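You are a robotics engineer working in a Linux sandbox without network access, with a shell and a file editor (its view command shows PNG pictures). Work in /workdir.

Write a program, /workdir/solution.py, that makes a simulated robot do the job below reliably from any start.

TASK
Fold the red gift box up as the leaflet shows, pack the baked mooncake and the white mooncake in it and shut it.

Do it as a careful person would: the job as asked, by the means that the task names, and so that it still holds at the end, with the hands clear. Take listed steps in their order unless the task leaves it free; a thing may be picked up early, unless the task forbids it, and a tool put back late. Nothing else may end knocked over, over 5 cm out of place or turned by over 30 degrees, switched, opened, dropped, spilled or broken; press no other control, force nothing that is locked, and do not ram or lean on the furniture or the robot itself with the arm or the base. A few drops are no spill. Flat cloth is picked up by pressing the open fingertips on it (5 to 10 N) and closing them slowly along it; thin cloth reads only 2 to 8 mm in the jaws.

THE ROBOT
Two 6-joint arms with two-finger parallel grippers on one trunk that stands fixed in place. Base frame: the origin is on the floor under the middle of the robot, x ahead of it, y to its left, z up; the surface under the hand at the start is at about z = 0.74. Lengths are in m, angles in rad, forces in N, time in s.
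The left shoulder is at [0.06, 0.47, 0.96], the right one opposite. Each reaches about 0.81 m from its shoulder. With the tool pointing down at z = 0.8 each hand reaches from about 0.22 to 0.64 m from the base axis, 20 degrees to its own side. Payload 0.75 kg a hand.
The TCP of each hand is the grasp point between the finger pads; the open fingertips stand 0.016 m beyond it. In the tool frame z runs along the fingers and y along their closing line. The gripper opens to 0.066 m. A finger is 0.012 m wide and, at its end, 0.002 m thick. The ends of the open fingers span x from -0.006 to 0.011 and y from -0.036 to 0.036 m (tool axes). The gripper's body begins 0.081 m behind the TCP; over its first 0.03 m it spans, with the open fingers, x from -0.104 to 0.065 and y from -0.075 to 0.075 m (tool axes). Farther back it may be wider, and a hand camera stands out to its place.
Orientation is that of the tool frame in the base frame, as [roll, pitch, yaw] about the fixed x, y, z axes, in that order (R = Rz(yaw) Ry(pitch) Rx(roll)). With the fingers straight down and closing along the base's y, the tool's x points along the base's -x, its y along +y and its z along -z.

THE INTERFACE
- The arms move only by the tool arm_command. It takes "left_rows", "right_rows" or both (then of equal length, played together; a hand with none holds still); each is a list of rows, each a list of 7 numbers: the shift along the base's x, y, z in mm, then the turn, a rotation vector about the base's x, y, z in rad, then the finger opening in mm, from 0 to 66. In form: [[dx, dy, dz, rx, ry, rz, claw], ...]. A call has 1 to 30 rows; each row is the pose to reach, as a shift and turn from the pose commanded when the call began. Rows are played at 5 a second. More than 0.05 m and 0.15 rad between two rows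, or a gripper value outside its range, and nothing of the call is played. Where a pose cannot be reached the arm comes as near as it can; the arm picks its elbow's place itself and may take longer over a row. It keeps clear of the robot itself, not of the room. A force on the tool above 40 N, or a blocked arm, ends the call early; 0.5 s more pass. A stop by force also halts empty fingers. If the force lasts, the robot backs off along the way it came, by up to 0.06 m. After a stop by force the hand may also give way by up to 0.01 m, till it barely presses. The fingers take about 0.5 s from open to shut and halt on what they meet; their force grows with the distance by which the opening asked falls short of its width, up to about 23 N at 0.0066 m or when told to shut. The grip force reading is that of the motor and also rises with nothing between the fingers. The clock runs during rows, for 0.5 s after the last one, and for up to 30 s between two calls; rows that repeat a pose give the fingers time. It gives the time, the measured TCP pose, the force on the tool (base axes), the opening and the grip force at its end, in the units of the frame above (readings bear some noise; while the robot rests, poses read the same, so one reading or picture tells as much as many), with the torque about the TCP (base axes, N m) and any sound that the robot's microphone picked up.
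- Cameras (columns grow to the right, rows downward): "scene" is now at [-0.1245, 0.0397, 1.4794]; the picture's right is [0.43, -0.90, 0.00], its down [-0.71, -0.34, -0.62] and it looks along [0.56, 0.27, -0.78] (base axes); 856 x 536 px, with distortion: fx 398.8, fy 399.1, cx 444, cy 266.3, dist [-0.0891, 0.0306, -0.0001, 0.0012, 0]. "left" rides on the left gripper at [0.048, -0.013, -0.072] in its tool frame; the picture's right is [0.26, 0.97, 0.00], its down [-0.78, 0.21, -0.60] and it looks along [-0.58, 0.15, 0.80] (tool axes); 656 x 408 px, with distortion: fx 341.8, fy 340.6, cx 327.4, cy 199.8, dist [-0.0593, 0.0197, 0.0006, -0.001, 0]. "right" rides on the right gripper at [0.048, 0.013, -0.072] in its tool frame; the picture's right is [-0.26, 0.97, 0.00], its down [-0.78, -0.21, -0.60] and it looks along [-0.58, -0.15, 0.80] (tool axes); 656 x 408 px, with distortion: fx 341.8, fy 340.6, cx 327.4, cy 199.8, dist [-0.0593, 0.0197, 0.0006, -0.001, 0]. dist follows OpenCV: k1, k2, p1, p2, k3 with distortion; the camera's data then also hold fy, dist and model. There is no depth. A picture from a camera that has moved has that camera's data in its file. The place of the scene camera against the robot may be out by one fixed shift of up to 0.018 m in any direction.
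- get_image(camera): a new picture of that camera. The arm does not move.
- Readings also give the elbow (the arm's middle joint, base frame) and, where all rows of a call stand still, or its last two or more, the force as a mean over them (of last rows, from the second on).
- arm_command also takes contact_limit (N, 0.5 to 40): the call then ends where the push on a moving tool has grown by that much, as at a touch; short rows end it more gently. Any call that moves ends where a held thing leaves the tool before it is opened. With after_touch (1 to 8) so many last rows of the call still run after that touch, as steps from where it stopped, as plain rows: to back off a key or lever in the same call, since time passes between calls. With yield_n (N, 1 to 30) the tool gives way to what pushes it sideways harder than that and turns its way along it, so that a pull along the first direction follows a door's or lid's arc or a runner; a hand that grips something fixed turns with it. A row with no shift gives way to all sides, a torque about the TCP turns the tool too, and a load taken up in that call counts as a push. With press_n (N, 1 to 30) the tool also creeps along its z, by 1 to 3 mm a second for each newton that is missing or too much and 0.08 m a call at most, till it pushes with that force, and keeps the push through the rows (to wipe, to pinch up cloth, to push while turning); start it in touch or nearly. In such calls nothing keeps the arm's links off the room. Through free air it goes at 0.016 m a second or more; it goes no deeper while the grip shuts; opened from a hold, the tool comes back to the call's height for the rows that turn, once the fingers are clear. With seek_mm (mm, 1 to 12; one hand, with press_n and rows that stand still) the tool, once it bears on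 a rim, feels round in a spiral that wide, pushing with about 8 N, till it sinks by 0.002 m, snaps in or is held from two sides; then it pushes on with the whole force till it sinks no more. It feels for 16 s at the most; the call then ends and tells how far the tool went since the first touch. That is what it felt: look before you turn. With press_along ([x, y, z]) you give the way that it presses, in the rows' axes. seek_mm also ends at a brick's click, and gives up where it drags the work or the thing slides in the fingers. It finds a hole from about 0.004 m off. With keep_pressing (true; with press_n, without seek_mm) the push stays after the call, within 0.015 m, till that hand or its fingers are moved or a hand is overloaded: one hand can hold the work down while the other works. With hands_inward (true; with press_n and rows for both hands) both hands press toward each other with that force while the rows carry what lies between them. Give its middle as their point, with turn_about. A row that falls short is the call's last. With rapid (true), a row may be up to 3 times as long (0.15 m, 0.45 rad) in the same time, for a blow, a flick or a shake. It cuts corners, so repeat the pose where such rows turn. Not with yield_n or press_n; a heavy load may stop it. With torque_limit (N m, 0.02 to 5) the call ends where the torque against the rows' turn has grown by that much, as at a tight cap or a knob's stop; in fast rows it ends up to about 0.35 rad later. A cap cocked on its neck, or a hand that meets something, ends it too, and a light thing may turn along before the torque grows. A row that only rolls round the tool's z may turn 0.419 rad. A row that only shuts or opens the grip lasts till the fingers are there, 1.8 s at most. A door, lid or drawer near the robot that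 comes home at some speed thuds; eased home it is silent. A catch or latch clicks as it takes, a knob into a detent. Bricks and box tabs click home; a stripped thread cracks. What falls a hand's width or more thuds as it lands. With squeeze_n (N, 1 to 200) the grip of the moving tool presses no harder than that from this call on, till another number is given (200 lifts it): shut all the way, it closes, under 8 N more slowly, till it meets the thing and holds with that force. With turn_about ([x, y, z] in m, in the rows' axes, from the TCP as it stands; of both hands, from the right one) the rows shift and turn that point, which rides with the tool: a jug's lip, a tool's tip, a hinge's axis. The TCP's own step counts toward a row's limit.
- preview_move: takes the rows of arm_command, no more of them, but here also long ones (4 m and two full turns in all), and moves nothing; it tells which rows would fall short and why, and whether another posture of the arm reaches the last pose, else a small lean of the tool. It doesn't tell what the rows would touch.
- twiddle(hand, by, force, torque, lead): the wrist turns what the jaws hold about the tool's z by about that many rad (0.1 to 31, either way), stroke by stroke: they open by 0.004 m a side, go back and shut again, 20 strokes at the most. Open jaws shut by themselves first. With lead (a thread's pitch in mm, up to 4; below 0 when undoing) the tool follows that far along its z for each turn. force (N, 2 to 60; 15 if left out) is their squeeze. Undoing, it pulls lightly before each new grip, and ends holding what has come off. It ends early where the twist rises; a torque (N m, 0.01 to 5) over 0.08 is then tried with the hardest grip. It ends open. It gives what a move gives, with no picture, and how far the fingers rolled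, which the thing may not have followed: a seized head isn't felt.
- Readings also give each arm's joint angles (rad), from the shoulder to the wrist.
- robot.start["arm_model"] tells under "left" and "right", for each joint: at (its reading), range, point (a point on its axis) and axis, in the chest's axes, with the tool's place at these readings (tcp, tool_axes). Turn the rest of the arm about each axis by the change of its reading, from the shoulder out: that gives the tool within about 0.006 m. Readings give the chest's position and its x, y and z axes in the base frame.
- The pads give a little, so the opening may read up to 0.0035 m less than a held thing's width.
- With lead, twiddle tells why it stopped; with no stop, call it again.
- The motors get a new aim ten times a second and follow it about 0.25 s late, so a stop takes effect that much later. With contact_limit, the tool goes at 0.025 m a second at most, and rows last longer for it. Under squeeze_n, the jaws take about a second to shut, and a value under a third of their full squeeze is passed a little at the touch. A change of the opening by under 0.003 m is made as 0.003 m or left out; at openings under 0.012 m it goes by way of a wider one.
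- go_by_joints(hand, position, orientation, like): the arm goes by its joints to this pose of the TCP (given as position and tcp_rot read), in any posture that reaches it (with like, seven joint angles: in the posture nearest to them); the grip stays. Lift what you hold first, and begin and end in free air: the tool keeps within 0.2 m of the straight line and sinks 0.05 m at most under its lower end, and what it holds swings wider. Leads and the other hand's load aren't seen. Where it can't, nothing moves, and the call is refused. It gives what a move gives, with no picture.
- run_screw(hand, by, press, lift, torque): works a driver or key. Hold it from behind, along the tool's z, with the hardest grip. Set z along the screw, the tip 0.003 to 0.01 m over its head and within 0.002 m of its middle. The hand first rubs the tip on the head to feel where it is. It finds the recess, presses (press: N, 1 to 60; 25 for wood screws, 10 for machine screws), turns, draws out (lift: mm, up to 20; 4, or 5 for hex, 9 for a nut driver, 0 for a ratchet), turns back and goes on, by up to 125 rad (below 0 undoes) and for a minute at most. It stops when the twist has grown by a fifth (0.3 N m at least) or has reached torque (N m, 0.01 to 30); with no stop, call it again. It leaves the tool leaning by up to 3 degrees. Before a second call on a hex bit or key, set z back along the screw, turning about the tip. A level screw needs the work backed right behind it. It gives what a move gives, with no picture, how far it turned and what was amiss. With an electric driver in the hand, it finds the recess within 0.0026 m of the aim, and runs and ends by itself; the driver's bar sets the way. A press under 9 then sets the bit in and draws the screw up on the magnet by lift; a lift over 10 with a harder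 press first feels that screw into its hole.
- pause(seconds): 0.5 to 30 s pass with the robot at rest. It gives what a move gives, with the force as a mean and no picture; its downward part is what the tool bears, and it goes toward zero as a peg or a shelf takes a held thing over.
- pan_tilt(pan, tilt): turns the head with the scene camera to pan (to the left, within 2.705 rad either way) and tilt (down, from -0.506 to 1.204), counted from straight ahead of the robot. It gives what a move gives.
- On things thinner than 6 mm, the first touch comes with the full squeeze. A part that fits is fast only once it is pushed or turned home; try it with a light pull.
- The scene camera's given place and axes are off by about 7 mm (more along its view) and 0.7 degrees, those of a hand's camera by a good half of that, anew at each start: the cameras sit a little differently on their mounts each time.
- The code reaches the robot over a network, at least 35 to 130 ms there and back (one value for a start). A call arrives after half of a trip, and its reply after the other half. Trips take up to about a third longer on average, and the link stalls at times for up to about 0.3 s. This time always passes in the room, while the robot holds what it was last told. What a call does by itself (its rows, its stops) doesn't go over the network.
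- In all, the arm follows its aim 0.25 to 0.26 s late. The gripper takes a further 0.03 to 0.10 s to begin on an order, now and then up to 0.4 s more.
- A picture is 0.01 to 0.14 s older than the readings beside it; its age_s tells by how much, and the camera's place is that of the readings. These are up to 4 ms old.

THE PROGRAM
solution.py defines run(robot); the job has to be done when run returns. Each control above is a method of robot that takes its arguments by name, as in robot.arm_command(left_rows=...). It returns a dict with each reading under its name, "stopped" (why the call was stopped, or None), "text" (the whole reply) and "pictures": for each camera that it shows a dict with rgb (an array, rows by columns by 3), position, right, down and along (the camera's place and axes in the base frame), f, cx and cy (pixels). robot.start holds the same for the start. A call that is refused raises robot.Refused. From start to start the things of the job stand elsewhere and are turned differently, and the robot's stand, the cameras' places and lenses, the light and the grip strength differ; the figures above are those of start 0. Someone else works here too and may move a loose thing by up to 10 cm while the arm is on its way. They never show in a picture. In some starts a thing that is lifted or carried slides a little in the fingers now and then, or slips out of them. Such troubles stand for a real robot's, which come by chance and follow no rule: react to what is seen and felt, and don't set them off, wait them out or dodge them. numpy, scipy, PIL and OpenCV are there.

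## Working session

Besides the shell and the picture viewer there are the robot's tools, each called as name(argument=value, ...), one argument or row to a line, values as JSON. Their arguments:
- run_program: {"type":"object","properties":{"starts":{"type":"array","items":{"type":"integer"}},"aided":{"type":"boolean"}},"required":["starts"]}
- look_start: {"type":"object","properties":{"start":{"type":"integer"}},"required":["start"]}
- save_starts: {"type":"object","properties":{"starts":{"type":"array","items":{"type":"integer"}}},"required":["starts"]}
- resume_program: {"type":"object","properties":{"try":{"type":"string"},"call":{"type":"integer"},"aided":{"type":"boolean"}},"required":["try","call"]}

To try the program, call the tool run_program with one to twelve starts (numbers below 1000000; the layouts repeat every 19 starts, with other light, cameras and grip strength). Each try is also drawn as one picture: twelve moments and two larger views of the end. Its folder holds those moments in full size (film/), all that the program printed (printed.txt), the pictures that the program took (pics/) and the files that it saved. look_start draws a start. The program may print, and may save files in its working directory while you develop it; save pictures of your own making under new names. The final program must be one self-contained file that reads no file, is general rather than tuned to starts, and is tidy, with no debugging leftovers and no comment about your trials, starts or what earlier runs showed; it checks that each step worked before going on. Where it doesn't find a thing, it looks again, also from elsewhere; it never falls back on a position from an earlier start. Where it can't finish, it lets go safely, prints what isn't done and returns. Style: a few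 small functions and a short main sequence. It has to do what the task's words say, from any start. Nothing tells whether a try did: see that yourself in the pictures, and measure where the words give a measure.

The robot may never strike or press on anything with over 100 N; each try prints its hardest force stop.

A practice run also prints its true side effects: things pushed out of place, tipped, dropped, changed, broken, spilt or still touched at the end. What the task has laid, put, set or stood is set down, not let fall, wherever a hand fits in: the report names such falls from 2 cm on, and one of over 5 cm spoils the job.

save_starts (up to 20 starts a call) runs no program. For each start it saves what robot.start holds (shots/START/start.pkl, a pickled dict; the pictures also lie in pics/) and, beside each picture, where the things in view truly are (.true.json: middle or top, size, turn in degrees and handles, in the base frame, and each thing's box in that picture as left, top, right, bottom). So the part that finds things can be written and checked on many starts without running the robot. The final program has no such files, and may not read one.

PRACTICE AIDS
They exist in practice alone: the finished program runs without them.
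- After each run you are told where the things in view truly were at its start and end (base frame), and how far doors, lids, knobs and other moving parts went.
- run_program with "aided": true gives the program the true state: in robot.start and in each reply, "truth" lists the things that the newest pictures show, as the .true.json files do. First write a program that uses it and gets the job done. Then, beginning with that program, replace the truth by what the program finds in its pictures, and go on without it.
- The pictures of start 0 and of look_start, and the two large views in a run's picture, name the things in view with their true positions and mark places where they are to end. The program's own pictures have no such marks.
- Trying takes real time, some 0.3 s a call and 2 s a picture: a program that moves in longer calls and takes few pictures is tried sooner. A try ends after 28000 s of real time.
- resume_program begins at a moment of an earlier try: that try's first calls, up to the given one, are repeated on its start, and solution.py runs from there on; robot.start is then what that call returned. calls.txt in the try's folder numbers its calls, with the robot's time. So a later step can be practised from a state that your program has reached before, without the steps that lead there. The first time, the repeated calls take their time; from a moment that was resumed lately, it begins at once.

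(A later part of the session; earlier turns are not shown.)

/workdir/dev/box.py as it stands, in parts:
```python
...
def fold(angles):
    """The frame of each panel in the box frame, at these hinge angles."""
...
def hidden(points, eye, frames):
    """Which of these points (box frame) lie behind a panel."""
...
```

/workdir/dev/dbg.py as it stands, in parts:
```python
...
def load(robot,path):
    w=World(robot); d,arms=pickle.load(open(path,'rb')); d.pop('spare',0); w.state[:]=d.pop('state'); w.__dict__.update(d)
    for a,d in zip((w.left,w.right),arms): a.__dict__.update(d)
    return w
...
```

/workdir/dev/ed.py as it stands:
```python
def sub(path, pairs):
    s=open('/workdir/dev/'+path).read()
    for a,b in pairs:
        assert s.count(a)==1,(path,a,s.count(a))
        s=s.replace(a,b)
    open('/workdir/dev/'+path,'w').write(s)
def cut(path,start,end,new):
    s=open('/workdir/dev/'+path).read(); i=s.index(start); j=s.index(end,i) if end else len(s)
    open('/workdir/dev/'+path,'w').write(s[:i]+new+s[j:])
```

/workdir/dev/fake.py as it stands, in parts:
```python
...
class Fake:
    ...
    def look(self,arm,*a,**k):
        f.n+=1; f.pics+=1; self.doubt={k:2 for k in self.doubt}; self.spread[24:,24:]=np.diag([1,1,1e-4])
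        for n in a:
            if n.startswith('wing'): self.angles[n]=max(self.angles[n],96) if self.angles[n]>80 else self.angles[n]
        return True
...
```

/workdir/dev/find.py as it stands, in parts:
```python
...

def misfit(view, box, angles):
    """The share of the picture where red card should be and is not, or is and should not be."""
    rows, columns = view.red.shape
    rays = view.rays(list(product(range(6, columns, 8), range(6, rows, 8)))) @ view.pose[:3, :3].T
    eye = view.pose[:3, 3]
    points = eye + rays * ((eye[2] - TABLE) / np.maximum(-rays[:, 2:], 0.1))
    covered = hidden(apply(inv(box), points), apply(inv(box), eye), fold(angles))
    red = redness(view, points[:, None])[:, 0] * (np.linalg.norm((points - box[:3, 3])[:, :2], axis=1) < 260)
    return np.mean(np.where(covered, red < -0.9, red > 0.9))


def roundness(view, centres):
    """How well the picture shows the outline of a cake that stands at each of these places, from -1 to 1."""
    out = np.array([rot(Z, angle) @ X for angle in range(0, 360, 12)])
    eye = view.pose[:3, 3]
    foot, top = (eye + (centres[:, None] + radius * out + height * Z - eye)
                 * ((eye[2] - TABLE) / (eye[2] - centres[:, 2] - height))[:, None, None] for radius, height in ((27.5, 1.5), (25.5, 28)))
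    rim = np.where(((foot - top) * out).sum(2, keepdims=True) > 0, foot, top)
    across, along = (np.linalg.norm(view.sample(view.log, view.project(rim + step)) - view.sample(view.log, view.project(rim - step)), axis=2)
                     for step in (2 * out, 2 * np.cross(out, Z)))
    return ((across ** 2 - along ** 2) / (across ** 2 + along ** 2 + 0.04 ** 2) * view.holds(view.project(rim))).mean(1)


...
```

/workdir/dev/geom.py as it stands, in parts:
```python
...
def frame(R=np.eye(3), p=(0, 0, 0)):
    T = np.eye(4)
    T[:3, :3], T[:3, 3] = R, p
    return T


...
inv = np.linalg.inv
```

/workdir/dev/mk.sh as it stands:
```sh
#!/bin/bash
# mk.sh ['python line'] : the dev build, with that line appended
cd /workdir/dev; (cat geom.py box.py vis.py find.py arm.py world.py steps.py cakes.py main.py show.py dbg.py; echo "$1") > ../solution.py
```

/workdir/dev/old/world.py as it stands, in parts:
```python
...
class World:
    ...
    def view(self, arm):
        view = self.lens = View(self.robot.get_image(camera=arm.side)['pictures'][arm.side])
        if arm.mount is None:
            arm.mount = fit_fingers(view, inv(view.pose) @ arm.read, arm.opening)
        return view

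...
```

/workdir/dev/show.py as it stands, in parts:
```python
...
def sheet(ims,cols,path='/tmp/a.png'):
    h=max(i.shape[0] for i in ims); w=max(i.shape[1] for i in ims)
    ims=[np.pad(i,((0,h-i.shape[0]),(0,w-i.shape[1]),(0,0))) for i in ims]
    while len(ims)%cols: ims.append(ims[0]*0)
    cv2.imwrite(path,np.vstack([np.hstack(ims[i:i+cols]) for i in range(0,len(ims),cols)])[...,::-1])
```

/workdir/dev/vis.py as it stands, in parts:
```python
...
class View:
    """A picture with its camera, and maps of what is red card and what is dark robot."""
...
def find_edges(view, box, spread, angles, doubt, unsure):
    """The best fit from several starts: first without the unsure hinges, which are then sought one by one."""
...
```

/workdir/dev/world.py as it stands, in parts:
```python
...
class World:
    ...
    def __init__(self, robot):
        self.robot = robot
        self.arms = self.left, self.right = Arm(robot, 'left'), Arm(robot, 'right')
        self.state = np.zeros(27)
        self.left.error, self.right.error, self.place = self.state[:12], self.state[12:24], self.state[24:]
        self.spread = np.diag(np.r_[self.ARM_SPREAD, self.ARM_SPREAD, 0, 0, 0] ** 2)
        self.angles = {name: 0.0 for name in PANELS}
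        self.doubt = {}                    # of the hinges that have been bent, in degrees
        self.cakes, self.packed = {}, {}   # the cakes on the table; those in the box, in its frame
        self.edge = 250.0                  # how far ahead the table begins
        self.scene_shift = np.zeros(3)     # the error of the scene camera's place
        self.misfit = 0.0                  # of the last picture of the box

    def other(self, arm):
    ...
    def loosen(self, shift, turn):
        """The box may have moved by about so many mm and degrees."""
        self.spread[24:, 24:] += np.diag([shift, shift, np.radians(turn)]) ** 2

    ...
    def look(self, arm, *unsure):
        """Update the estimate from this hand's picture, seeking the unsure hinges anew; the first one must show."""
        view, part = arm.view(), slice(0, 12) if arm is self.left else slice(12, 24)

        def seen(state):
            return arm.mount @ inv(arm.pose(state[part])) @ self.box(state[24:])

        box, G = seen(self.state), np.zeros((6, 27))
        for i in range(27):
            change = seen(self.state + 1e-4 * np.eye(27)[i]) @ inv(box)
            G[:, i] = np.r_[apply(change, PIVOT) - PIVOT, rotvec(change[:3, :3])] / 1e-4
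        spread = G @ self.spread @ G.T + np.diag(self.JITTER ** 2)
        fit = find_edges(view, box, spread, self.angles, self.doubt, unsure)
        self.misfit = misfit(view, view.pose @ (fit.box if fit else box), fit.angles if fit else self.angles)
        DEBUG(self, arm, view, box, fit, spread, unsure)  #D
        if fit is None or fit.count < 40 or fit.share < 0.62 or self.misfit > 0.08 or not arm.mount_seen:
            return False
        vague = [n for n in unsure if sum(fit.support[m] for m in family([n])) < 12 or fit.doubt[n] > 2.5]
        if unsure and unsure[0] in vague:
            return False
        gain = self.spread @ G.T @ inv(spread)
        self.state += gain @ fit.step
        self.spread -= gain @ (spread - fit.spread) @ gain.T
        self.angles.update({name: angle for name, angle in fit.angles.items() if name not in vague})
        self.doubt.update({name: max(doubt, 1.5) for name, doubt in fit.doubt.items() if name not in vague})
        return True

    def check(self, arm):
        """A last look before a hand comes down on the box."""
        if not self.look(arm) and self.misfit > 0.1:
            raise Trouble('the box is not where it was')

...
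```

run_program(
  starts=[1,5,0,13],
  aided=true,
)

```text
start 1: the program ran to its end; ended at 197 s after 106 calls; force stops 0; side effects: none; picture: runs/083_start1/film.png
truly, at the start (base frame, m): red gift box middle [0.438, 0.278, 0.741], turned -101.0 degrees; baked mooncake middle [0.492, 0.055, 0.755], turned 72.0 degrees; red gift box inside top [0.44, 0.277, 0.743], turned -101.0 degrees; white mooncake middle [0.375, 0.058, 0.755], turned -150.0 degrees; red gift box left front ear middle [0.383, 0.398, 0.741], turned to -0.0 degrees (shut 90.0, open 0.0); red gift box left side middle [0.459, 0.383, 0.741], turned to -0.0 degrees (shut 90.0, open 0.0); red gift box right side middle [0.417, 0.173, 0.741], turned to -0.0 degrees (shut 90.0, open 0.0); red gift box right front ear middle [0.341, 0.188, 0.741], turned to -0.0 degrees (shut 90.0, open 0.0); red gift box front wall middle [0.362, 0.293, 0.741], turned to -0.0 degrees (shut 90.0, open 0.0); red gift box left back ear middle [0.534, 0.368, 0.741], turned to 0.0 degrees (shut 90.0, open 0.0); red gift box wall top middle [0.334, 0.298, 0.741], turned to -0.0 degrees (shut 90.0, open 0.0); red gift box inner wall middle [0.306, 0.304, 0.741], turned to -0.0 degrees (shut 90.0, open 0.0); red gift box right back ear middle [0.493, 0.158, 0.741], turned to 0.0 degrees (shut 90.0, open 0.0); red gift box back wall middle [0.514, 0.263, 0.741], turned to -0.0 degrees (shut 90.0, open 0.0); red gift box left lid wing middle [0.605, 0.341, 0.741], turned to 0.0 degrees (shut 90.0, open 0.0); red gift box lid middle [0.584, 0.249, 0.741], turned to -0.0 degrees (shut 90.0, open 0.0)
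truly, at the end (base frame, m): red gift box middle [0.438, 0.278, 0.741], turned -101.0 degrees; baked mooncake middle [0.492, 0.055, 0.755], turned 72.0 degrees; red gift box inside top [0.44, 0.277, 0.743], turned -101.0 degrees; white mooncake middle [0.375, 0.058, 0.755], turned -150.0 degrees; red gift box inner wall middle [0.306, 0.304, 0.741], turned to -0.0 degrees (shut 90.0, open 0.0); red gift box wall top middle [0.334, 0.298, 0.741], turned to -0.0 degrees (shut 90.0, open 0.0); red gift box left front ear middle [0.383, 0.398, 0.741], turned to -0.0 degrees (shut 90.0, open 0.0); red gift box front wall middle [0.362, 0.293, 0.741], turned to -0.0 degrees (shut 90.0, open 0.0); red gift box left side middle [0.459, 0.383, 0.741], turned to -0.0 degrees (shut 90.0, open 0.0); red gift box right front ear middle [0.341, 0.188, 0.741], turned to -0.0 degrees (shut 90.0, open 0.0); red gift box right side middle [0.417, 0.173, 0.741], turned to -0.0 degrees (shut 90.0, open 0.0); red gift box left back ear middle [0.534, 0.368, 0.741], turned to 0.0 degrees (shut 90.0, open 0.0); red gift box back wall middle [0.514, 0.263, 0.741], turned to -0.0 degrees (shut 90.0, open 0.0); altar set leaflet middle [0.691, -0.08, 0.873], turned 90.0 degrees; red gift box right back ear middle [0.493, 0.158, 0.741], turned to 0.0 degrees (shut 90.0, open 0.0); red gift box right lid wing middle [0.568, 0.156, 0.741], turned to 0.0 degrees (shut 90.0, open 0.0)
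truly, parts that move: red gift box left front ear turns from 90 (shut) to 0 (open) degrees: -0 at the start, -0 to -0 on the way, -0 at the end; red gift box left side turns from 90 (shut) to 0 (open) degrees: -0 at the start, -0 to -0 on the way, -0 at the end; red gift box right side turns from 90 (shut) to 0 (open) degrees: -0 at the start, -0 to -0 on the way, -0 at the end; red gift box right front ear turns from 90 (shut) to 0 (open) degrees: -0 at the start, -0 to -0 on the way, -0 at the end; red gift box front wall turns from 90 (shut) to 0 (open) degrees: -0 at the start, -0 to -0 on the way, -0 at the end; red gift box left back ear turns from 90 (shut) to 0 (open) degrees: 0 at the start, 0 to 0 on the way, 0 at the end; red gift box wall top turns from 90 (shut) to 0 (open) degrees: -0 at the start, -0 to -0 on the way, -0 at the end; red gift box inner wall turns from 90 (shut) to 0 (open) degrees: -0 at the start, -0 to -0 on the way, -0 at the end
 [438. 278. 741.] -101 t0
search ['1.17 440 275 -100', '1.00 515 265 80']
cake True 0.98 0.54
cake False 0.88 0.42
survey (np.float64(440.0), np.float64(275.0), np.float64(-1.7453292519943295)) {'baked': array([494.5,  52.8, 740. ]), 'white': array([373.6,  56.5, 740. ])}
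calib left [True, True, True, True, True] [-0.7  0.7  0.1  1.3  0.3 -1.3] [4.2 1.4 6.4] [437.3 280.8] -102.3  box [438. 278. 741.] -101 t0
look 15 r n 563 share 0.98 mis 0.15 step [-6.8 -7.5 -3.8] [ 1.4  1.5 -1.7] 
look 16 r n 453 share 0.99 mis 0.13 step [-10.4  -0.1   1. ] [ 0.1  0.7 -2.4] 
look 17 r n 514 share 0.98 mis 0.11 step [-0.3 -9.1 -2.4] [ 0.9  2.2 -0.5] 
TROUBLE get_bearings () cannot make out the box's bottom |  box [438. 278. 741.] -101 t0
search ['1.18 435 285 -100', '1.00 510 270 80']
cake True 0.98 0.55
cake False 0.89 0.39
survey (np.float64(435.0), np.float64(285.0), np.float64(-1.7453292519943295)) {'baked': array([491.9,  58.2, 740. ]), 'white': array([370.7,  62.2, 740. ])}
calib left [True, True, True, True, True] [-0.8  1.1  0.1  1.4  0.2 -1.4] [4.3 1.4 9.2] [436.5 280.6] -102.5  box [438. 278. 741.] -101 t0
look 24 r n 558 share 0.98 mis 0.14 step [-8.5 -7.4 -3. ] [ 1.3  1.6 -1.8] 
look 25 r n 476 share 0.99 mis 0.12 step [-11.4   1.    2.4] [ 0.1  0.8 -2.4] 
look 26 r n 499 share 0.98 mis 0.11 step [ -1.3 -10.2  -2.8] [ 0.7  2.4 -0.8] 
TROUBLE get_bearings () cannot make out the box's bottom |  box [438. 278. 741.] -101 t0
search ['1.18 440 280 -100', '1.00 515 265 80']
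cake True 0.98 0.58
cake False 0.90 0.37
survey (np.float64(440.0), np.float64(280.0), np.float64(-1.7453292519943295)) {'baked': array([492.6,  54.7, 740. ]), 'white': array([372.3,  57.9, 740. ])}
calib left [True, True, True, True, True] [-0.8  1.4  0.   1.4  0.2 -1.3] [ 4.4  1.4 11.2] [435.9 280.6] -102.6  box [438. 278. 741.] -101 t0
look 33 r n 540 share 0.95 mis 0.14 step [-9.8 -7.5 -2.5] [ 1.3  1.6 -1.9] 
look 34 r n 474 share 0.99 mis 0.12 step [-11.8   1.3   3.1] [ 0.   0.8 -2.4] 
look 35 r n 511 share 0.97 mis 0.11 step [ -1.9 -11.   -2.2] [ 0.6  2.3 -0.8] 
TROUBLE get_bearings () cannot make out the box's bottom |  box [438. 278. 741.] -101 t0
Not done (cannot make out the box's bottom): get_bearings, lay_out, lift_edge top, crease side+, crease side-, fold_ear fear+, fold_ear bear+, fold_ear fear-, fold_ear bear-, crease front, lock_front, lift_edge wing+, lift_edge wing-, lift_edge flap, crease wing+, crease wing-, crease flap, raise_back, pack_cake baked, pack_cake white, shut_lid

start 5: the program ran to its end; ended at 207 s after 114 calls; force stops 0; side effects: none; picture: runs/083_start5/film.png
truly, at the start (base frame, m): red gift box middle [0.353, 0.338, 0.741], turned -92.0 degrees; baked mooncake middle [0.35, 0.093, 0.755], turned -165.0 degrees; red gift box inside top [0.355, 0.338, 0.743], turned -92.0 degrees; white mooncake middle [0.372, -0.036, 0.755], turned -83.0 degrees; red gift box left front ear middle [0.279, 0.448, 0.741], turned to -0.0 degrees (shut 90.0, open 0.0); red gift box left side middle [0.356, 0.445, 0.741], turned to -0.0 degrees (shut 90.0, open 0.0); red gift box front wall middle [0.276, 0.341, 0.741], turned to -0.0 degrees (shut 90.0, open 0.0); red gift box left back ear middle [0.433,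 0.443, 0.741], turned to 0.0 degrees (shut 90.0, open 0.0); red gift box wall top middle [0.247, 0.342, 0.741], turned to -0.0 degrees (shut 90.0, open 0.0); red gift box inner wall middle [0.218, 0.343, 0.741], turned to -0.0 degrees (shut 90.0, open 0.0); red gift box back wall middle [0.43, 0.336, 0.741], turned to -0.0 degrees (shut 90.0, open 0.0); red gift box right front ear middle [0.272, 0.234, 0.741], turned to -0.0 degrees (shut 90.0, open 0.0); red gift box right side middle [0.349, 0.231, 0.741], turned to -0.0 degrees (shut 90.0, open 0.0); red gift box left lid wing middle [0.508, 0.428, 0.741], turned to 0.0 degrees (shut 90.0, open 0.0); red gift box right back ear middle [0.426, 0.229, 0.741], turned to 0.0 degrees (shut 90.0, open 0.0); red gift box lid middle [0.502, 0.333, 0.741], turned to -0.0 degrees (shut 90.0, open 0.0)
truly, at the end (base frame, m): red gift box middle [0.353, 0.338, 0.741], turned -92.0 degrees; baked mooncake middle [0.35, 0.093, 0.755], turned -165.0 degrees; red gift box inside top [0.355, 0.338, 0.743], turned -92.0 degrees; white mooncake middle [0.372, -0.036, 0.755], turned -83.0 degrees; red gift box front wall middle [0.276, 0.341, 0.741], turned to -0.0 degrees (shut 90.0, open 0.0); red gift box wall top middle [0.247, 0.342, 0.741], turned to -0.0 degrees (shut 90.0, open 0.0); red gift box left front ear middle [0.279, 0.448, 0.741], turned to -0.0 degrees (shut 90.0, open 0.0); red gift box inner wall middle [0.218, 0.343, 0.741], turned to -0.0 degrees (shut 90.0, open 0.0); red gift box left side middle [0.356, 0.445, 0.741], turned to -0.0 degrees (shut 90.0, open 0.0); red gift box back wall middle [0.43, 0.336, 0.741], turned to -0.0 degrees (shut 90.0, open 0.0); red gift box right front ear middle [0.272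, 0.234, 0.741], turned to -0.0 degrees (shut 90.0, open 0.0); red gift box right side middle [0.349, 0.231, 0.741], turned to -0.0 degrees (shut 90.0, open 0.0); red gift box left back ear middle [0.433, 0.443, 0.741], turned to 0.0 degrees (shut 90.0, open 0.0); red gift box right back ear middle [0.426, 0.229, 0.741], turned to 0.0 degrees (shut 90.0, open 0.0); red gift box lid middle [0.502, 0.333, 0.741], turned to -0.0 degrees (shut 90.0, open 0.0); red gift box right lid wing middle [0.501, 0.239, 0.741], turned to 0.0 degrees (shut 90.0, open 0.0)
truly, parts that move: red gift box left front ear turns from 90 (shut) to 0 (open) degrees: -0 at the start, -0 to -0 on the way, -0 at the end; red gift box left side turns from 90 (shut) to 0 (open) degrees: -0 at the start, -0 to -0 on the way, -0 at the end; red gift box front wall turns from 90 (shut) to 0 (open) degrees: -0 at the start, -0 to -0 on the way, -0 at the end; red gift box left back ear turns from 90 (shut) to 0 (open) degrees: 0 at the start, 0 to 0 on the way, 0 at the end; red gift box wall top turns from 90 (shut) to 0 (open) degrees: -0 at the start, -0 to -0 on the way, -0 at the end; red gift box inner wall turns from 90 (shut) to 0 (open) degrees: -0 at the start, -0 to -0 on the way, -0 at the end; red gift box back wall turns from 90 (shut) to 0 (open) degrees: -0 at the start, -0 to -0 on the way, -0 at the end; red gift box right front ear turns from 90 (shut) to 0 (open) degrees: -0 at the start, -0 to -0 on the way, -0 at the end
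 True, True, True, True] [-0.1 -0.5  0.4  0.3  1.1 -0.3] [-1.8  0.3 -2.7] [345.3 339.2] -91.9  box [353. 338. 741.] -92 t0
look 17 r n 512 share 0.96 mis 0.08 step [-4.4 -3.2 -1.6] [ 0.3  0.1 -0.2] 
look 19 r n 453 share 0.97 mis 0.08 step [-0.9 -1.2 -0.8] [ 0.1 -0.4 -0. ] 
look 20 r n 473 share 0.97 mis 0.14 step [-0.6 -2.6 -0.7] [ 0.4 -0.3  0. ] 
calib right [False, False] [-0.2  0.   0.1  1.3  1.   3.2] [ 1.  -0.3  0. ] [345.8 339.1] -91.6  box [353. 338. 741.] -92 t0
TROUBLE get_bearings () the right hand does not see the box |  box [353. 338. 741.] -92 t0
search ['0.99 345 340 -92', '0.86 420 335 88']
cake True 0.97 0.43
cake False 0.93 0.42
survey (np.float64(345.0), np.float64(340.0), np.float64(-1.6057029118347832)) {'baked': array([344.1,  95.7, 740. ]), 'white': array([364. , -29.4, 740. ])}
calib left [True, True, True, True, True] [-0.1 -0.5  0.3  0.3  1.2 -0.3] [-1.8  0.5 -3.2] [345.5 339. ] -91.8  box [353. 338. 741.] -92 t0
look 27 r n 510 share 0.96 mis 0.08 step [-2.7 -2.2 -1.1] [ 0.2 -0.  -0. ] 
look 29 r n 452 share 0.96 mis 0.08 step [-0.7 -1.3 -1.1] [ 0.1 -0.1 -0.1] 
look 30 r n 473 share 0.97 mis 0.14 step [-0.4 -2.6 -0.8] [ 0.3 -0.2  0. ] 
calib right [False, False] [-0.2  0.1  0.   1.3  1.   3.2] [ 0.9 -0.5  0.5] [346.3 339.1] -91.8  box [353. 338. 741.] -92 t0
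TROUBLE get_bearings () the right hand does not see the box |  box [353. 338. 741.] -92 t0
search ['0.99 345 340 -92', '0.86 420 335 88']
cake True 0.98 0.46
cake False 0.95 0.38
survey (np.float64(345.0), np.float64(340.0), np.float64(-1.6057029118347832)) {'baked': array([344.4,  95.1, 740. ]), 'white': array([364.5, -30.3, 740. ])}
calib left [True, True, True, True, True] [-0.1 -0.6  0.2  0.3  1.4 -0.3] [-1.7  0.7 -3.7] [345.8 339.2] -91.8  box [353. 338. 741.] -92 t0
look 37 r n 517 share 0.97 mis 0.08 step [-2.7 -2.5 -1.6] [ 0.3  0.  -0.1] 
look 40 r n 467 share 0.97 mis 0.14 step [-0.5 -2.8  0.7] [ 0.5 -0.1 -0. ] 
calib right [True, False] [-0.1  0.1 -0.1  1.   1.2  3.5] [ 0.5 -0.2 -0.6] [346.6 338.1] -91.8  box [353. 338. 741.] -92 t0
TROUBLE get_bearings () the right hand does not see the box |  box [353. 338. 741.] -92 t0
Not done (the right hand does not see the box): get_bearings, lay_out, lift_edge top, crease side+, crease side-, fold_ear fear+, fold_ear bear+, fold_ear fear-, fold_ear bear-, crease front, lock_front, lift_edge wing+, lift_edge wing-, lift_edge flap, crease wing+, crease wing-, crease flap, raise_back, pack_cake baked, pack_cake white, shut_lid

start 0: the program ran to its end; ended at 157 s after 82 calls; force stops 0; side effects: none; picture: runs/083_start0/film.png
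truly, at the start (base frame, m): red gift box middle [0.414, 0.255, 0.741], turned 141.0 degrees; baked mooncake middle [0.396, -0.024, 0.755], turned 17.0 degrees; red gift box inside top [0.413, 0.254, 0.743], turned 141.0 degrees; white mooncake middle [0.411, -0.13, 0.755], turned -55.0 degrees; red gift box right front ear middle [0.38, 0.383, 0.741], turned to -0.0 degrees (shut 90.0, open 0.0); red gift box inner wall middle [0.499, 0.36, 0.741], turned to -0.0 degrees (shut 90.0, open 0.0); red gift box wall top middle [0.481, 0.338, 0.741], turned to -0.0 degrees (shut 90.0, open 0.0); red gift box front wall middle [0.463, 0.316, 0.741], turned to -0.0 degrees (shut 90.0, open 0.0); red gift box right side middle [0.331, 0.322, 0.741], turned to -0.0 degrees (shut 90.0, open 0.0); red gift box lid flap middle [0.279, 0.086, 0.741], turned to -0.0 degrees (shut 90.0, open 0.0); gift box leaflet middle [0.592, 0.63, 0.873], turned -90.0 degrees; red gift box left lid wing middle [0.393, 0.078, 0.741], turned to 0.0 degrees (shut 90.0, open 0.0); red gift box lid middle [0.321, 0.139, 0.741], turned to -0.0 degrees (shut 90.0, open 0.0); red gift box left front ear middle [0.546, 0.249, 0.741], turned to -0.0 degrees (shut 90.0, open 0.0); red gift box right back ear middle [0.283, 0.262, 0.741], turned to 0.0 degrees (shut 90.0, open 0.0); red gift box back wall middle [0.366, 0.195, 0.741], turned to -0.0 degrees (shut 90.0, open 0.0)
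truly, at the end (base frame, m): red gift box middle [0.414, 0.255, 0.741], turned 141.0 degrees; baked mooncake middle [0.396, -0.024, 0.755], turned 17.0 degrees; red gift box inside top [0.413, 0.254, 0.743], turned 141.0 degrees; white mooncake middle [0.411, -0.13, 0.755], turned -55.0 degrees; red gift box back wall middle [0.366, 0.195, 0.741], turned to -0.0 degrees (shut 90.0, open 0.0); red gift box left side middle [0.498, 0.188, 0.741], turned to -0.0 degrees (shut 90.0, open 0.0); red gift box left back ear middle [0.45, 0.128, 0.741], turned to 0.0 degrees (shut 90.0, open 0.0); red gift box front wall middle [0.463, 0.316, 0.741], turned to -0.0 degrees (shut 90.0, open 0.0); red gift box left front ear middle [0.546, 0.249, 0.741], turned to -0.0 degrees (shut 90.0, open 0.0); red gift box lid middle [0.321, 0.139, 0.741], turned to -0.0 degrees (shut 90.0, open 0.0); red gift box left lid wing middle [0.393, 0.078, 0.741], turned to 0.0 degrees (shut 90.0, open 0.0); red gift box wall top middle [0.481, 0.338, 0.741], turned to -0.0 degrees (shut 90.0, open 0.0); red gift box right side middle [0.331, 0.322, 0.741], turned to -0.0 degrees (shut 90.0, open 0.0); red gift box right back ear middle [0.283, 0.262, 0.741], turned to 0.0 degrees (shut 90.0, open 0.0); red gift box inner wall middle [0.499, 0.36, 0.741], turned to -0.0 degrees (shut 90.0, open 0.0); red gift box right front ear middle [0.38, 0.383, 0.741], turned to -0.0 degrees (shut 90.0, open 0.0)
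truly, parts that move: red gift box right front ear turns from 90 (shut) to 0 (open) degrees: -0 at the start, -0 to -0 on the way, -0 at the end; red gift box inner wall turns from 90 (shut) to 0 (open) degrees: -0 at the start, -0 to -0 on the way, -0 at the end; red gift box wall top turns from 90 (shut) to 0 (open) degrees: -0 at the start, -0 to -0 on the way, -0 at the end; red gift box front wall turns from 90 (shut) to 0 (open) degrees: -0 at the start, -0 to -0 on the way, -0 at the end; red gift box right side turns from 90 (shut) to 0 (open) degrees: -0 at the start, -0 to -0 on the way, -0 at the end; red gift box lid flap turns from 90 (shut) to 0 (open) degrees: -0 at the start, -0 to -0 on the way, -0 at the end; red gift box left lid wing turns from 90 (shut) to 0 (open) degrees: 0 at the start, 0 to 0 on the way, 0 at the end; red gift box lid turns from 90 (shut) to 0 (open) degrees: -0 at the start, -0 to -0 on the way, -0 at the end
[429.7, -14.5, 740. ]), 'white': array([ 442.7, -121.8,  740. ])}
look 9 l n 308 share 0.98 mis 0.10 step [ 0.7 -1.5 -0. ] [0.  0.3 0.1] 
look 10 l n 276 share 1.00 mis 0.32 step [-0.8 -0.9  1.4] [ 0.1 -0.2 -0.2] 
look 11 l n 316 share 1.00 mis 0.33 step [-0.6 -2.8 -0.2] [0.5 0.3 0.2] 
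look 12 l n 273 share 1.00 mis 0.45 step [-1.5 -1.8  1.5] [ 0.4 -0.3 -0. ] 
calib left [True, False, False, False, False] [ 0.2  0.5  0.  -1.2  0.6  1.5] [5.3 3.4 1. ] [415.3 252.8] 140.2  box [414. 255. 741.] 141 t0
TROUBLE get_bearings () the left hand does not see the box |  box [414. 255. 741.] 141 t0
search ['1.11 450 275 140', '0.96 400 215 -40']
cake True 0.98 0.46
cake False 0.89 0.46
survey (np.float64(450.0), np.float64(275.0), np.float64(2.443460952792061)) {'baked': array([429.7, -14.5, 740. ]), 'white': array([ 442.7, -121.8,  740. ])}
look 15 l n 313 share 0.99 mis 0.17 step [ 0.4 -2.1 -0.4] [0.1 0.3 0.1] 
look 16 l n 278 share 1.00 mis 0.37 step [-0.5 -1.   1.4] [ 0.1 -0.2 -0.1] 
look 17 l n 314 share 1.00 mis 0.37 step [-0.7 -3.1 -0.2] [0.5 0.2 0.2] 
look 18 l n 272 share 1.00 mis 0.46 step [-1.4 -1.1  2.3] [ 0.3 -0.2 -0. ] 
calib left [True, False, False, False, False] [ 0.2  0.5  0.  -1.3  0.6  1.4] [5.3 3.5 1.3] [414.9 251.9] 140.4  box [414. 255. 741.] 141 t0
TROUBLE get_bearings () the left hand does not see the box |  box [414. 255. 741.] 141 t0
search ['1.11 450 275 140', '0.96 400 215 -40']
cake True 0.98 0.46
cake False 0.89 0.46
survey (np.float64(450.0), np.float64(275.0), np.float64(2.443460952792061)) {'baked': array([429.6, -14.5, 740. ]), 'white': array([ 442.7, -121.8,  740. ])}
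look 21 l n 320 share 1.00 mis 0.17 step [ 1.2 -1.9 -0.2] [ 0.2  0.4 -0. ] 
look 22 l n 273 share 1.00 mis 0.33 step [-1.5 -1.4  1.2] [ 0.1 -0.3 -0.2] 
look 23 l n 314 share 1.00 mis 0.31 step [-0.2 -2.7 -0.2] [0.5 0.2 0.2] 
look 24 l n 269 share 1.00 mis 0.45 step [-1.2 -2.2  1.2] [ 0.4 -0.2 -0. ] 
calib left [True, False, False, False, False] [ 0.2  0.4  0.1 -1.3  0.7  1.1] [5.4 3.3 0.8] [414.4 253.3] 140.6  box [414. 255. 741.] 141 t0
TROUBLE get_bearings () the left hand does not see the box |  box [414. 255. 741.] 141 t0
Not done (the left hand does not see the box): get_bearings, lay_out, lift_edge top, crease side+, crease side-, fold_ear fear+, fold_ear bear+, fold_ear fear-, fold_ear bear-, crease front, lock_front, lift_edge wing+, lift_edge wing-, lift_edge flap, crease wing+, crease wing-, crease flap, raise_back, pack_cake baked, pack_cake white, shut_lid

start 13: the program ran to its end; ended at 373 s after 207 calls; force stops 0; side effects: none; picture: runs/083_start13/film.png
truly, at the start (base frame, m): red gift box middle [0.569, 0.347, 0.741], turned 71.0 degrees; baked mooncake middle [0.463, 0.074, 0.755], turned -168.0 degrees; red gift box inside top [0.567, 0.348, 0.743], turned 71.0 degrees; white mooncake middle [0.389, -0.032, 0.755], turned 44.0 degrees; red gift box lid middle [0.428, 0.396, 0.741], turned to -0.0 degrees (shut 90.0, open 0.0); red gift box lid flap middle [0.364, 0.419, 0.741], turned to -0.0 degrees (shut 90.0, open 0.0); red gift box left lid wing middle [0.395, 0.308, 0.741], turned to 0.0 degrees (shut 90.0, open 0.0); red gift box back wall middle [0.496, 0.373, 0.741], turned to -0.0 degrees (shut 90.0, open 0.0); red gift box left back ear middle [0.461, 0.271, 0.741], turned to 0.0 degrees (shut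 90.0, open 0.0); red gift box right lid wing middle [0.457, 0.486, 0.741], turned to 0.0 degrees (shut 90.0, open 0.0); red gift box right back ear middle [0.531, 0.474, 0.741], turned to 0.0 degrees (shut 90.0, open 0.0); red gift box left side middle [0.534, 0.246, 0.741], turned to -0.0 degrees (shut 90.0, open 0.0); red gift box right side middle [0.604, 0.449, 0.741], turned to -0.0 degrees (shut 90.0, open 0.0); red gift box front wall middle [0.642, 0.322, 0.741], turned to -0.0 degrees (shut 90.0, open 0.0); red gift box left front ear middle [0.607, 0.221, 0.741], turned to -0.0 degrees (shut 90.0, open 0.0); red gift box wall top middle [0.669, 0.312, 0.741], turned to -0.0 degrees (shut 90.0, open 0.0)
truly, at the end (base frame, m): red gift box middle [0.417, 0.053, 0.741], turned 4.0 degrees; baked mooncake middle [0.505, -0.185, 0.755], turned -145.0 degrees; red gift box inside top [0.417, 0.055, 0.743], turned 4.0 degrees; white mooncake middle [0.393, -0.185, 0.755], turned 44.0 degrees; red gift box lid flap middle [0.402, 0.269, 0.742], turned to 0.0 degrees (shut 90.0, open 0.0); red gift box left lid wing middle [0.312, 0.198, 0.742], turned to 0.1 degrees (shut 90.0, open 0.0); red gift box lid middle [0.407, 0.202, 0.742], turned to -0.1 degrees (shut 90.0, open 0.0); red gift box inner wall middle [0.426, -0.081, 0.742], turned to 0.0 degrees (shut 90.0, open 0.0); red gift box left front ear middle [0.315, -0.031, 0.742], turned to 0.3 degrees (shut 90.0, open 0.0); red gift box left back ear middle [0.305, 0.123, 0.742], turned to 0.3 degrees (shut 90.0, open 0.0); red gift box wall top middle [0.424, -0.053, 0.742], turned to -0.1 degrees (shut 90.0, open 0.0); red gift box right lid wing middle [0.501, 0.211, 0.742], turned to 0.2 degrees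 (shut 90.0, open 0.0); red gift box back wall middle [0.412, 0.13, 0.742], turned to 0.0 degrees (shut 90.0, open 0.0); red gift box front wall middle [0.422, -0.024, 0.742], turned to 0.1 degrees (shut 90.0, open 0.0); red gift box left side middle [0.31, 0.046, 0.742], turned to 0.5 degrees (shut 90.0, open 0.0); red gift box right back ear middle [0.519, 0.137, 0.742], turned to 0.3 degrees (shut 90.0, open 0.0)
truly, parts that move: red gift box lid turns from 90 (shut) to 0 (open) degrees: -0 at the start, -0.2 to -0 on the way, -0.1 at the end; red gift box lid flap turns from 90 (shut) to 0 (open) degrees: -0 at the start, -0 to -0 on the way, 0 at the end; red gift box left lid wing turns from 90 (shut) to 0 (open) degrees: 0 at the start, 0 to 0.1 on the way, 0.1 at the end; red gift box back wall turns from 90 (shut) to 0 (open) degrees: -0 at the start, -0 to 0.1 on the way, 0 at the end; red gift box left back ear turns from 90 (shut) to 0 (open) degrees: 0 at the start, 0 to 0.3 on the way, 0.3 at the end; red gift box right lid wing turns from 90 (shut) to 0 (open) degrees: 0 at the start, 0 to 0.2 on the way, 0.2 at the end; red gift box right back ear turns from 90 (shut) to 0 (open) degrees: 0 at the start, 0 to 0.3 on the way, 0.3 at the end; red gift box left side turns from 90 (shut) to 0 (open) degrees: -0 at the start, -0 to 0.5 on the way, 0.5 at the end
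10.6 270. ] 79.9  box [418. 269. 741.] 80 t0
  turn plan -38 [0. 0.] [array([  77., -138.,    0.]), 121, np.float64(-35.0)]
  plan shove | l cost 0.41 tilt 8 az 166 cam 46
   shove [  77. -138.    0.] -35 lag [ -5.4 -11.2] [376.9 205.5] 44.9 -> [359.6 209. ] 47.5  box [365. 209. 742.] 47 t0
  turn plan 40 [48. 60.] [array([  77., -138.,    0.]), 121, np.float64(-20.0)]
  plan slide the box | l cost 0.16 tilt 40 az 89 cam -91
   drag [48. 60.] [407.6 269. ] 47.5 -> [408.9 267.5] 50.1  box [414. 267. 741.] 50 t0
  turn plan 21 [0. 0.] [array([  77., -138.,    0.]), 121, np.float64(-20.0)]
  plan shove | l cost 0.40 tilt 13 az 157 cam 38
   shove [  77. -138.    0.] -20 lag [-2.  -5.7] [377.5 240.1] 30.1 -> [371.6 241.3] 30.4  box [377. 242. 742.] 30 t0
  turn plan 160 [36. 24.] [array([  77., -138.,    0.]), 121, np.float64(-20.0)]
  plan slide the box | l cost 0.16 tilt 40 az 94 cam -86
   drag [36. 24.] [407.6 265.3] 30.4 -> [410.5 265.3] 32.1  box [415. 264. 742.] 32 t0
  turn plan 100 [0. 0.] [array([  77., -138.,    0.]), 121, np.float64(-20.0)]
  plan shove | l cost 0.44 tilt 15 az 152 cam -89
look 31 l n 11 share 0.39 mis 0.01 step [0.1 0.1 0.1] [ 0. -0.  0.] 
   shove [  77. -138.    0.] -20 lag [-2.3 -5.9] [371.6 249.4] 12.1 -> [364.5 252.5] 12.9  box [371. 254. 742.] 13 t0
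  turn plan 72 [ 36. -84.] [array([  77., -138.,    0.]), 121, np.float64(-12.933081201211792)]
  plan slide the box | l cost 0.28 tilt 40 az 94 cam -86
   drag [ 36. -84.] [400.5 168.5] 12.9 -> [405.1 171.2] 14.4  box [411. 171. 742.] 14 t0
  turn plan 58 [-12. -12.] [array([  77., -138.,    0.]), 121, np.float64(-14.35984996772423)]
  plan slide the box | l cost 0.15 tilt 40 az -171 cam 9
   drag [-12. -12.] [393.1 159.2] 14.4 -> [396.6 158.8] 13.5  box [401. 158. 741.] 14 t0
  turn plan -24 [0. 0.] [array([  77., -138.,    0.]), 121, np.float64(-13.481751571605933)]
  plan shove | l cost 0.63 tilt 22 az 138 cam -104
   shove [  77. -138.    0.] -13 lag [-4.  -5.5] [368.4 155.4] 0.0 -> [364.2 156.8] 1.4  box [371. 158. 742.] 1 t0
  plan slide the box | l cost 0.24 tilt 40 az 87 cam -93
   drag [  40.8 -106.8] [405.  50.] 1.4 -> [411.   52.6] 3.8  box [417.  53. 741.] 4 t0
calib right [True, True, True, True, True] [-0.4  0.5  0.4  0.9  2.1 -4.5] [3.1 0.6 7.5] [410.4  53.8] 3.7  box [417.  53. 741.] 4 t0
calib left [True, True, True, True, True] [-0.4 -0.   0.   0.9  1.4 -2.1] [-1.1  0.5 -0.8] [410.   53.7] 3.8  box [417.  53. 741.] 4 t0
== 2 lift_edge top t=369 cpu 55 wall 404
```

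```bash
cd /workdir; head -42 runs/083_start13/printed.txt | cut -c1-170; cat > /tmp/t5.py <<'E'
import pickle,sys,json,glob,time
sys.path.insert(0,'/workdir'); from solution import *
ims=[]
for f in ('083_start0/look010','083_start0/look012','083_start1/look015','083_start5/look020'):
    pic,box,*_=pickle.load(open(f'/workdir/runs/{f}.pkl','rb')); v=View(pic)
    ims+= [np.uint8(v.rgb), np.uint8(np.stack([v.red,v.dark,v.dark*0],-1)*255)]
    r,g,b=v.log.transpose(2,0,1); m=(r-g-np.maximum(g-b,0)); print(np.percentile(v.rgb.reshape(-1,3),97,0), np.median(v.rgb[m>0.15],0),np.percentile(m[m>0.15],(10,50,90))*100)
sheet([cv2.resize(i,None,fx=.6,fy=.6) for i in ims],4)
E
python3 /tmp/t5.py
```

```text
== 0 get_bearings t=5 cpu 1 wall 4
search ['1.08 570 355 72', '0.93 500 380 -112']
cake True 0.98 0.52
cake False 0.89 0.44
survey (np.float64(570.0), np.float64(355.0), np.float64(1.2566370614359172)) {'baked': array([467. ,  75.3, 740. ]), 'white': array([390.9, -31.3, 740. ])}
mount left [-3.7 -0.3 -6.3]
look 1 l n 375 share 0.94 mis 0.04 step [-8.4 -3.2 -3.2] [-0.8 -2.8  1. ] 
calib left [True, True, True] [ 0.1  0.3 -0.6  0.9  1.9 -2.2] [ 0.6  0.7 -0.9] [565.9 350.7] 71.4  box [569. 347. 741.] 71 t0
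mount right [ 0.6 -1.6  3.8]
calib right [True] [-0.3  0.1  0.1  1.1  2.3 -4.8] [3.7 0.3 1.3] [562.  348.1] 71.0  box [569. 347. 741.] 71 t0
front 294.0 0.40 0.13
== 1 lay_out t=34 cpu 6 wall 40
  plan carry the white cake | r cost 0.30 tilt 15 az -90 cam 90
cake False 0.88 0.31
   cake white [386.8 -35.6 740. ] seen [385.2 -26.  740. ] true [389. -32. 755.]
   grip 51.6 3.8 height 12.0
   grip 51.6 3.4 true [ 392. -185.  766.]
cake False 0.90 0.34
   cake white [ 387. -180.  740.] seen [ 388.3 -179.4  740. ] true [ 393. -185.  755.]
  plan carry the baked cake | r cost 0.79 tilt 30 az -110 cam 70
cake True 0.93 0.00
   cake baked [462.9  71.  740. ] seen [459.1  78.4 740. ] true [463.  74. 755.]
   grip 49.9 4.4 height 12.0
TROUBLE lay_out () the right arm stopped short: stopped in row 11 (right hand): the held thing left the tool; the commanded pose is now the measured one |  box [569. 347.
search ['1.07 570 350 72', '0.93 495 375 -112']
cake True 0.98 0.52
cake False 0.86 0.45
survey (np.float64(570.0), np.float64(350.0), np.float64(1.2566370614359172)) {'baked': array([495.5, -54.6, 740. ]), 'white': array([ 390.6, -189.8,  740. ])}
  plan carry the baked cake | r cost 0.42 tilt 30 az -110 cam 70
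cake True 0.92 0.00
   cake baked [495.5 -54.6 740. ] seen [492.2 -44.3 740. ] true [496. -49. 755.]
   grip 50.9 3.9 height 12.0
   grip 50.9 3.5 true [ 503. -187.  762.]
cake True 0.92 0.32
   cake baked [ 501. -180.  740.] seen [ 501.8 -181.4  740. ] true [ 505. -185.  755.]
  turn plan 144 [-120.  -84.] [array([  77., -138.,    0.]), 121, np.float64(-50.0)]
  plan slide the box | l cost 0.17 tilt 40 az -143 cam 37
   drag [-120.  -84.] [441.7 264.3] 71.0 -> [456.3 281.9] 80.2  box [463. 281. 741.] 80 t0
  turn plan 13 [-48. -12.] [array([  77., -138.,    0.]), 121, np.float64(-35.0)]
  plan slide the box | l cost 0.16 tilt 40 az -155 cam 25
   drag [-48. -12.] [408.3 269.9] 80.2 -> [410.6 270. ] 79.9  box [418. 269. 741.] 80 t0
  turn plan -38 [0. 0.] [array([  77., -138.,    0.]), 121, np.float64(-35.0)]
[194.6 200.3 193.8] [138.7  67.   62.3] [55.  60.7 64.2]
[174.1 179.1 173.4] [127.8  61.4  57.1] [56.3 61.2 64.6]
[218.3 224.4 224. ] [170.1  82.4  79. ] [27.8 63.5 68. ]
[191.  173.2 166.9] [134.6  57.8  53.6] [29.9 70.3 74.9]
```

View /tmp/a.png

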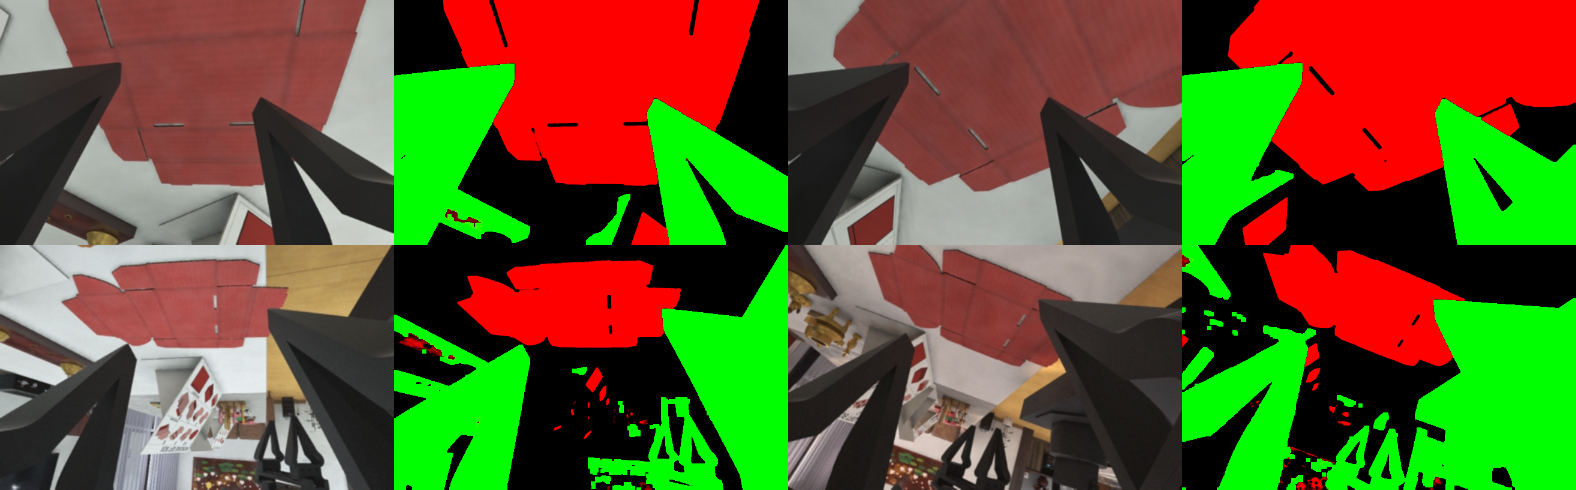

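```bash
cd /workdir/dev; python3 - <<'E'
from ed import *
cut('find.py',"def misfit","def roundness",'''def misfit(view, box, angles):
    """The share of the picture that is red where this box (in the camera's frame) is not, or the other way round."""
    rows, columns = np.mgrid[6:view.red.shape[0]:8, 6:view.red.shape[1]:8].reshape(2, -1)
    rays, eye = view.rays(np.c_[columns, rows]) @ box[:3, :3], inv(box)[:3, 3]
    points = eye + rays * (eye[2] / np.maximum(-rays[:, 2:], 0.1))
    red, near = view.red[rows, columns], np.linalg.norm(points, axis=1) < 260
    return np.mean(np.where(hidden(points, eye, fold(angles)), red < 0.05, near & (red > 0.95)) & (view.near_dark[rows, columns] == 0))


''')
sub('world.py',[("misfit(view, view.pose @ (fit.box if fit else box), fit.angles if fit else self.angles)","misfit(view, *((fit.box, fit.angles) if fit else (box, self.angles)))")])
E
./mk.sh 'LAST=1'; cat > /tmp/t6.py <<'E'
import pickle,sys,json,glob,time
sys.path.insert(0,'/workdir'); from solution import *
for r in ('083_start0','083_start1','083_start5','061_start16','068_start16','069_start16','077_start16','080_start16','082_start16'):
  out=[]
  for f in sorted(glob.glob(f'/workdir/runs/{r}/look*.pkl'))[::1 if 'start16' in r else 5][:24]:
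    pic,box,spread,angles,doubt,unsure,tr=pickle.load(open(f,'rb')); v=View(pic)
    fit=find_edges(v,box,spread,angles,doubt,unsure)
    b2=box@frame(p=(28,28,0)); f2=find_edges(v,b2,np.diag([4,4,1,1e-4,1e-4,1e-4]),angles,doubt,())
    out.append('%d/%d|%d/%d'%(100*(fit.share if fit else 0),100*misfit(v,*((fit.box,fit.angles) if fit else (box,angles))),100*(f2.share if f2 else 0),100*misfit(v,*((f2.box,f2.angles) if f2 else (b2,angles)))))
  print(r,' '.join(out))
E
python3 /tmp/t6.py
```

```text
083_start0 99/0|65/0 99/0|0/7 100/0|1/8 100/0|1/9 99/0|1/9
083_start1 100/0|9/6 97/0|1/7 99/0|3/9 98/0|38/1 99/0|3/9 97/0|29/1 97/0|1/6
083_start5 99/0|56/0 96/0|8/7 99/0|8/8 97/0|35/4 99/0|7/8 96/0|34/4 98/0|7/7 96/0|32/4
061_start16 59/0|0/5 98/0|1/12 97/0|1/7 99/0|2/10 99/0|2/14 98/0|7/7 98/0|1/13 93/0|2/8 99/0|11/17 96/0|2/10 99/0|44/9 99/0|2/5 100/0|0/12 93/0|8/12 89/0|9/10 89/0|10/7 81/0|31/8 81/0|5/10 81/1|12/13 92/1|3/10 84/1|14/10 79/1|36/7 87/1|13/8 81/0|5/10
068_start16 83/0|12/1 77/0|4/5
069_start16 89/0|5/12 83/0|24/20 83/0|14/11 82/0|18/16 84/0|14/9 79/0|10/11 87/0|15/9 100/0|3/10 88/0|4/14 80/0|47/3 89/0|7/6 84/0|0/9 88/0|9/7 81/0|7/12 81/1|44/7 81/1|10/14
077_start16 78/0|33/3 78/0|18/5 88/0|10/12 77/1|24/10 93/0|5/8 100/0|0/4 81/1|35/4 81/0|6/9 81/0|7/7 81/1|16/14 75/0|32/8 79/1|31/8 80/0|26/8
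080_start16 87/1|30/6 78/1|15/9 62/8|12/21 67/4|22/14
082_start16 
```

```bash
cd /workdir/dev; python3 - <<'E'
from ed import *
sub('world.py',[("        self.misfit = misfit(view, *((fit.box, fit.angles) if fit else (box, self.angles)))\n",
"""        self.misfit = misfit(view, *((fit.box, fit.angles) if fit else (box, self.angles)))  #D
        self.astray = (fit is None or fit.share < 0.5) and misfit(view, box, self.angles) > 0.035
"""),
(" or self.misfit > 0.08 or"," or"),
("if not self.look(arm) and self.misfit > 0.1:","if not self.look(arm) and self.astray:"),
("        self.misfit = 0.0                  # of the last picture of the box\n","        self.astray = False                # whether the last picture showed the box out of its place\n"),
("""        gain = self.spread @ G.T @ inv(spread)
""","""        if np.linalg.norm(fit.step[:3]) > 10 and fit.step @ inv(spread) @ fit.step > 40:
            print('   surprise',fit.step[:3])  #D
            self.loosen(25, 5)
            spread = G @ self.spread @ G.T + np.diag(self.JITTER ** 2)
        gain = self.spread @ G.T @ inv(spread)
""")])
E
./mk.sh; cd /tmp; for s in 5 1; do timeout 400 python3 -u /workdir/dev/fake.py $s > f$s.txt 2>&1 & done; wait; for s in 5 1; do grep -h "TROUBLE\|sim \|Error\|==\|Not done\|plan [flrchs]\|drag" f$s.txt | grep -v "slide the\|shove" | sed 's/->.*//; s/cpu.*//; s/ cam [-0-9]*//g' | tail -n +8 | cut -c1-130; done
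```

```text
   drag [ 12. -60.] [310.8 111.4] -32.0 
   drag [ 60. -72.] [340.6  48.1] 0.0 
== 2 lift_edge top t=262 
   drag [  0. 108.] [340.6 156.1] 0.0 
  plan lift the top | l cost 0.54 tilt 2 az -90
== 3 crease side+ t=287 
  plan lift the side+ | l cost 0.41 tilt 2 az -0
   drag [   0. -108.] [340.6  48.1] 0.0 
  plan fold the side+ | l cost 0.70 tilt 22 az 64 | r cost 0.77 tilt 40 az -94
== 4 crease side- t=351 
   drag [ 24. 108.] [364.6 156.1] 0.0 
  plan lift the side- | l cost 0.81 tilt 2 az -180
   drag [   0. -108.] [364.6  48.1] 0.0 
TROUBLE crease ('side-',) no room to fold the side- | 
TROUBLE crease ('side-',) no room to fold the side- | 
TROUBLE crease ('side-',) no room to fold the side- | 
TROUBLE crease ('side-',) no room to fold the side- | 
Not done (no room to fold the side-): crease side-, fold_ear fear+, fold_ear bear+, fold_ear fear-, fold_ear bear-, crease front, 
sim 433.00000000000017 calls 254 pics 59 
   drag [ 25.9 -77.8] [420.  50.] 0.0 
== 2 lift_edge top t=248 
   drag [  0. 110.] [420. 160.] 0.0 
  plan lift the top | l cost 0.71 tilt 2 az -90
== 3 crease side+ t=274 
  plan lift the side+ | l cost 0.64 tilt 2 az -0
   drag [   0. -110.] [420.  50.] 0.0 
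  plan fold the side+ | l cost 0.88 tilt 41 az 78 | r cost 0.45 tilt 30 az -102
== 4 crease side- t=331 
   drag [  0. 110.] [420. 160.] 0.0 
  plan lift the side- | l cost 0.25 tilt 2 az -180
   drag [   0. -110.] [420.  50.] 0.0 
  plan fold the side- | l cost 0.28 tilt 14 az 135 | r cost 0.67 tilt 40 az -77
== 5 fold_ear fear+ t=414 
  plan fold the fear+ | r cost 0.76 tilt 26 az -133 | l cost 0.22 tilt 30 az 79
== 6 fold_ear bear+ t=468 
  plan fold the bear+ | l cost 0.44 tilt 18 az 140 | r cost 0.69 tilt 30 az -98
== 7 fold_ear fear- t=520 
  plan fold the fear- | r cost 0.38 tilt 18 az -121 | l cost 0.57 tilt 15 az 83
== 8 fold_ear bear- t=565 
  plan fold the bear- | l cost 0.18 tilt 18 az 177 | r cost 0.91 tilt 30 az -102
== 9 crease front t=615 
  plan fold the front | r cost 0.42 tilt 21 az -120 | l cost 0.71 tilt 15 az 83
== 10 lock_front t=654 
  plan roll the front wall over | r cost 0.83 tilt 31 az -109 | l cost 0.60 tilt 40 az 83
== 11 lift_edge wing+ t=695 
   drag [  0. 110.] [420. 160.] 0.0 
  plan lift the wing+ | l cost 0.34 tilt 12 az -80
== 12 lift_edge wing- t=730 
  plan lift the wing- | l cost 0.16 tilt 12 az -100
== 13 lift_edge flap t=750 
  plan lift the flap | l cost 0.02 tilt 12 az 10
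== 14 crease wing+ t=766 
   drag [   0. -230.] [420. -70.] 0.0 
  plan fold the wing+ | l cost 0.65 tilt 31 az 73 | r cost 0.66 tilt 40 az -147
== 15 crease wing- t=821 
  plan fold the wing- | r cost 0.68 tilt 27 az -130 | l cost 0.29 tilt 40 az 85
== 16 crease flap t=860 
  plan fold the flap | l cost 0.14 tilt 21 az 60 | r cost 0.71 tilt 40 az -96
== 17 raise_back t=896 
  plan lift the lid | l cost 0.19 tilt 16 az 69 | r cost 0.43 tilt 15 az -81
  plan raise the back wall | l cost 0.34 tilt 47 az 90 | r cost 0.55 tilt 30 az 178
== 18 pack_cake baked t=959 
  plan carry the baked cake | r cost 0.60 tilt 0 az -180
== 19 pack_cake white t=987 
  plan carry the white cake | r cost 0.82 tilt 0 az -180
== 20 shut_lid t=1007 
  plan shut the lid | l cost 0.39 tilt 41 az 90
  plan hold the box | r cost 0.26 tilt 58 az -90
sim 1061.5999999999995 calls 559 pics 104 
```

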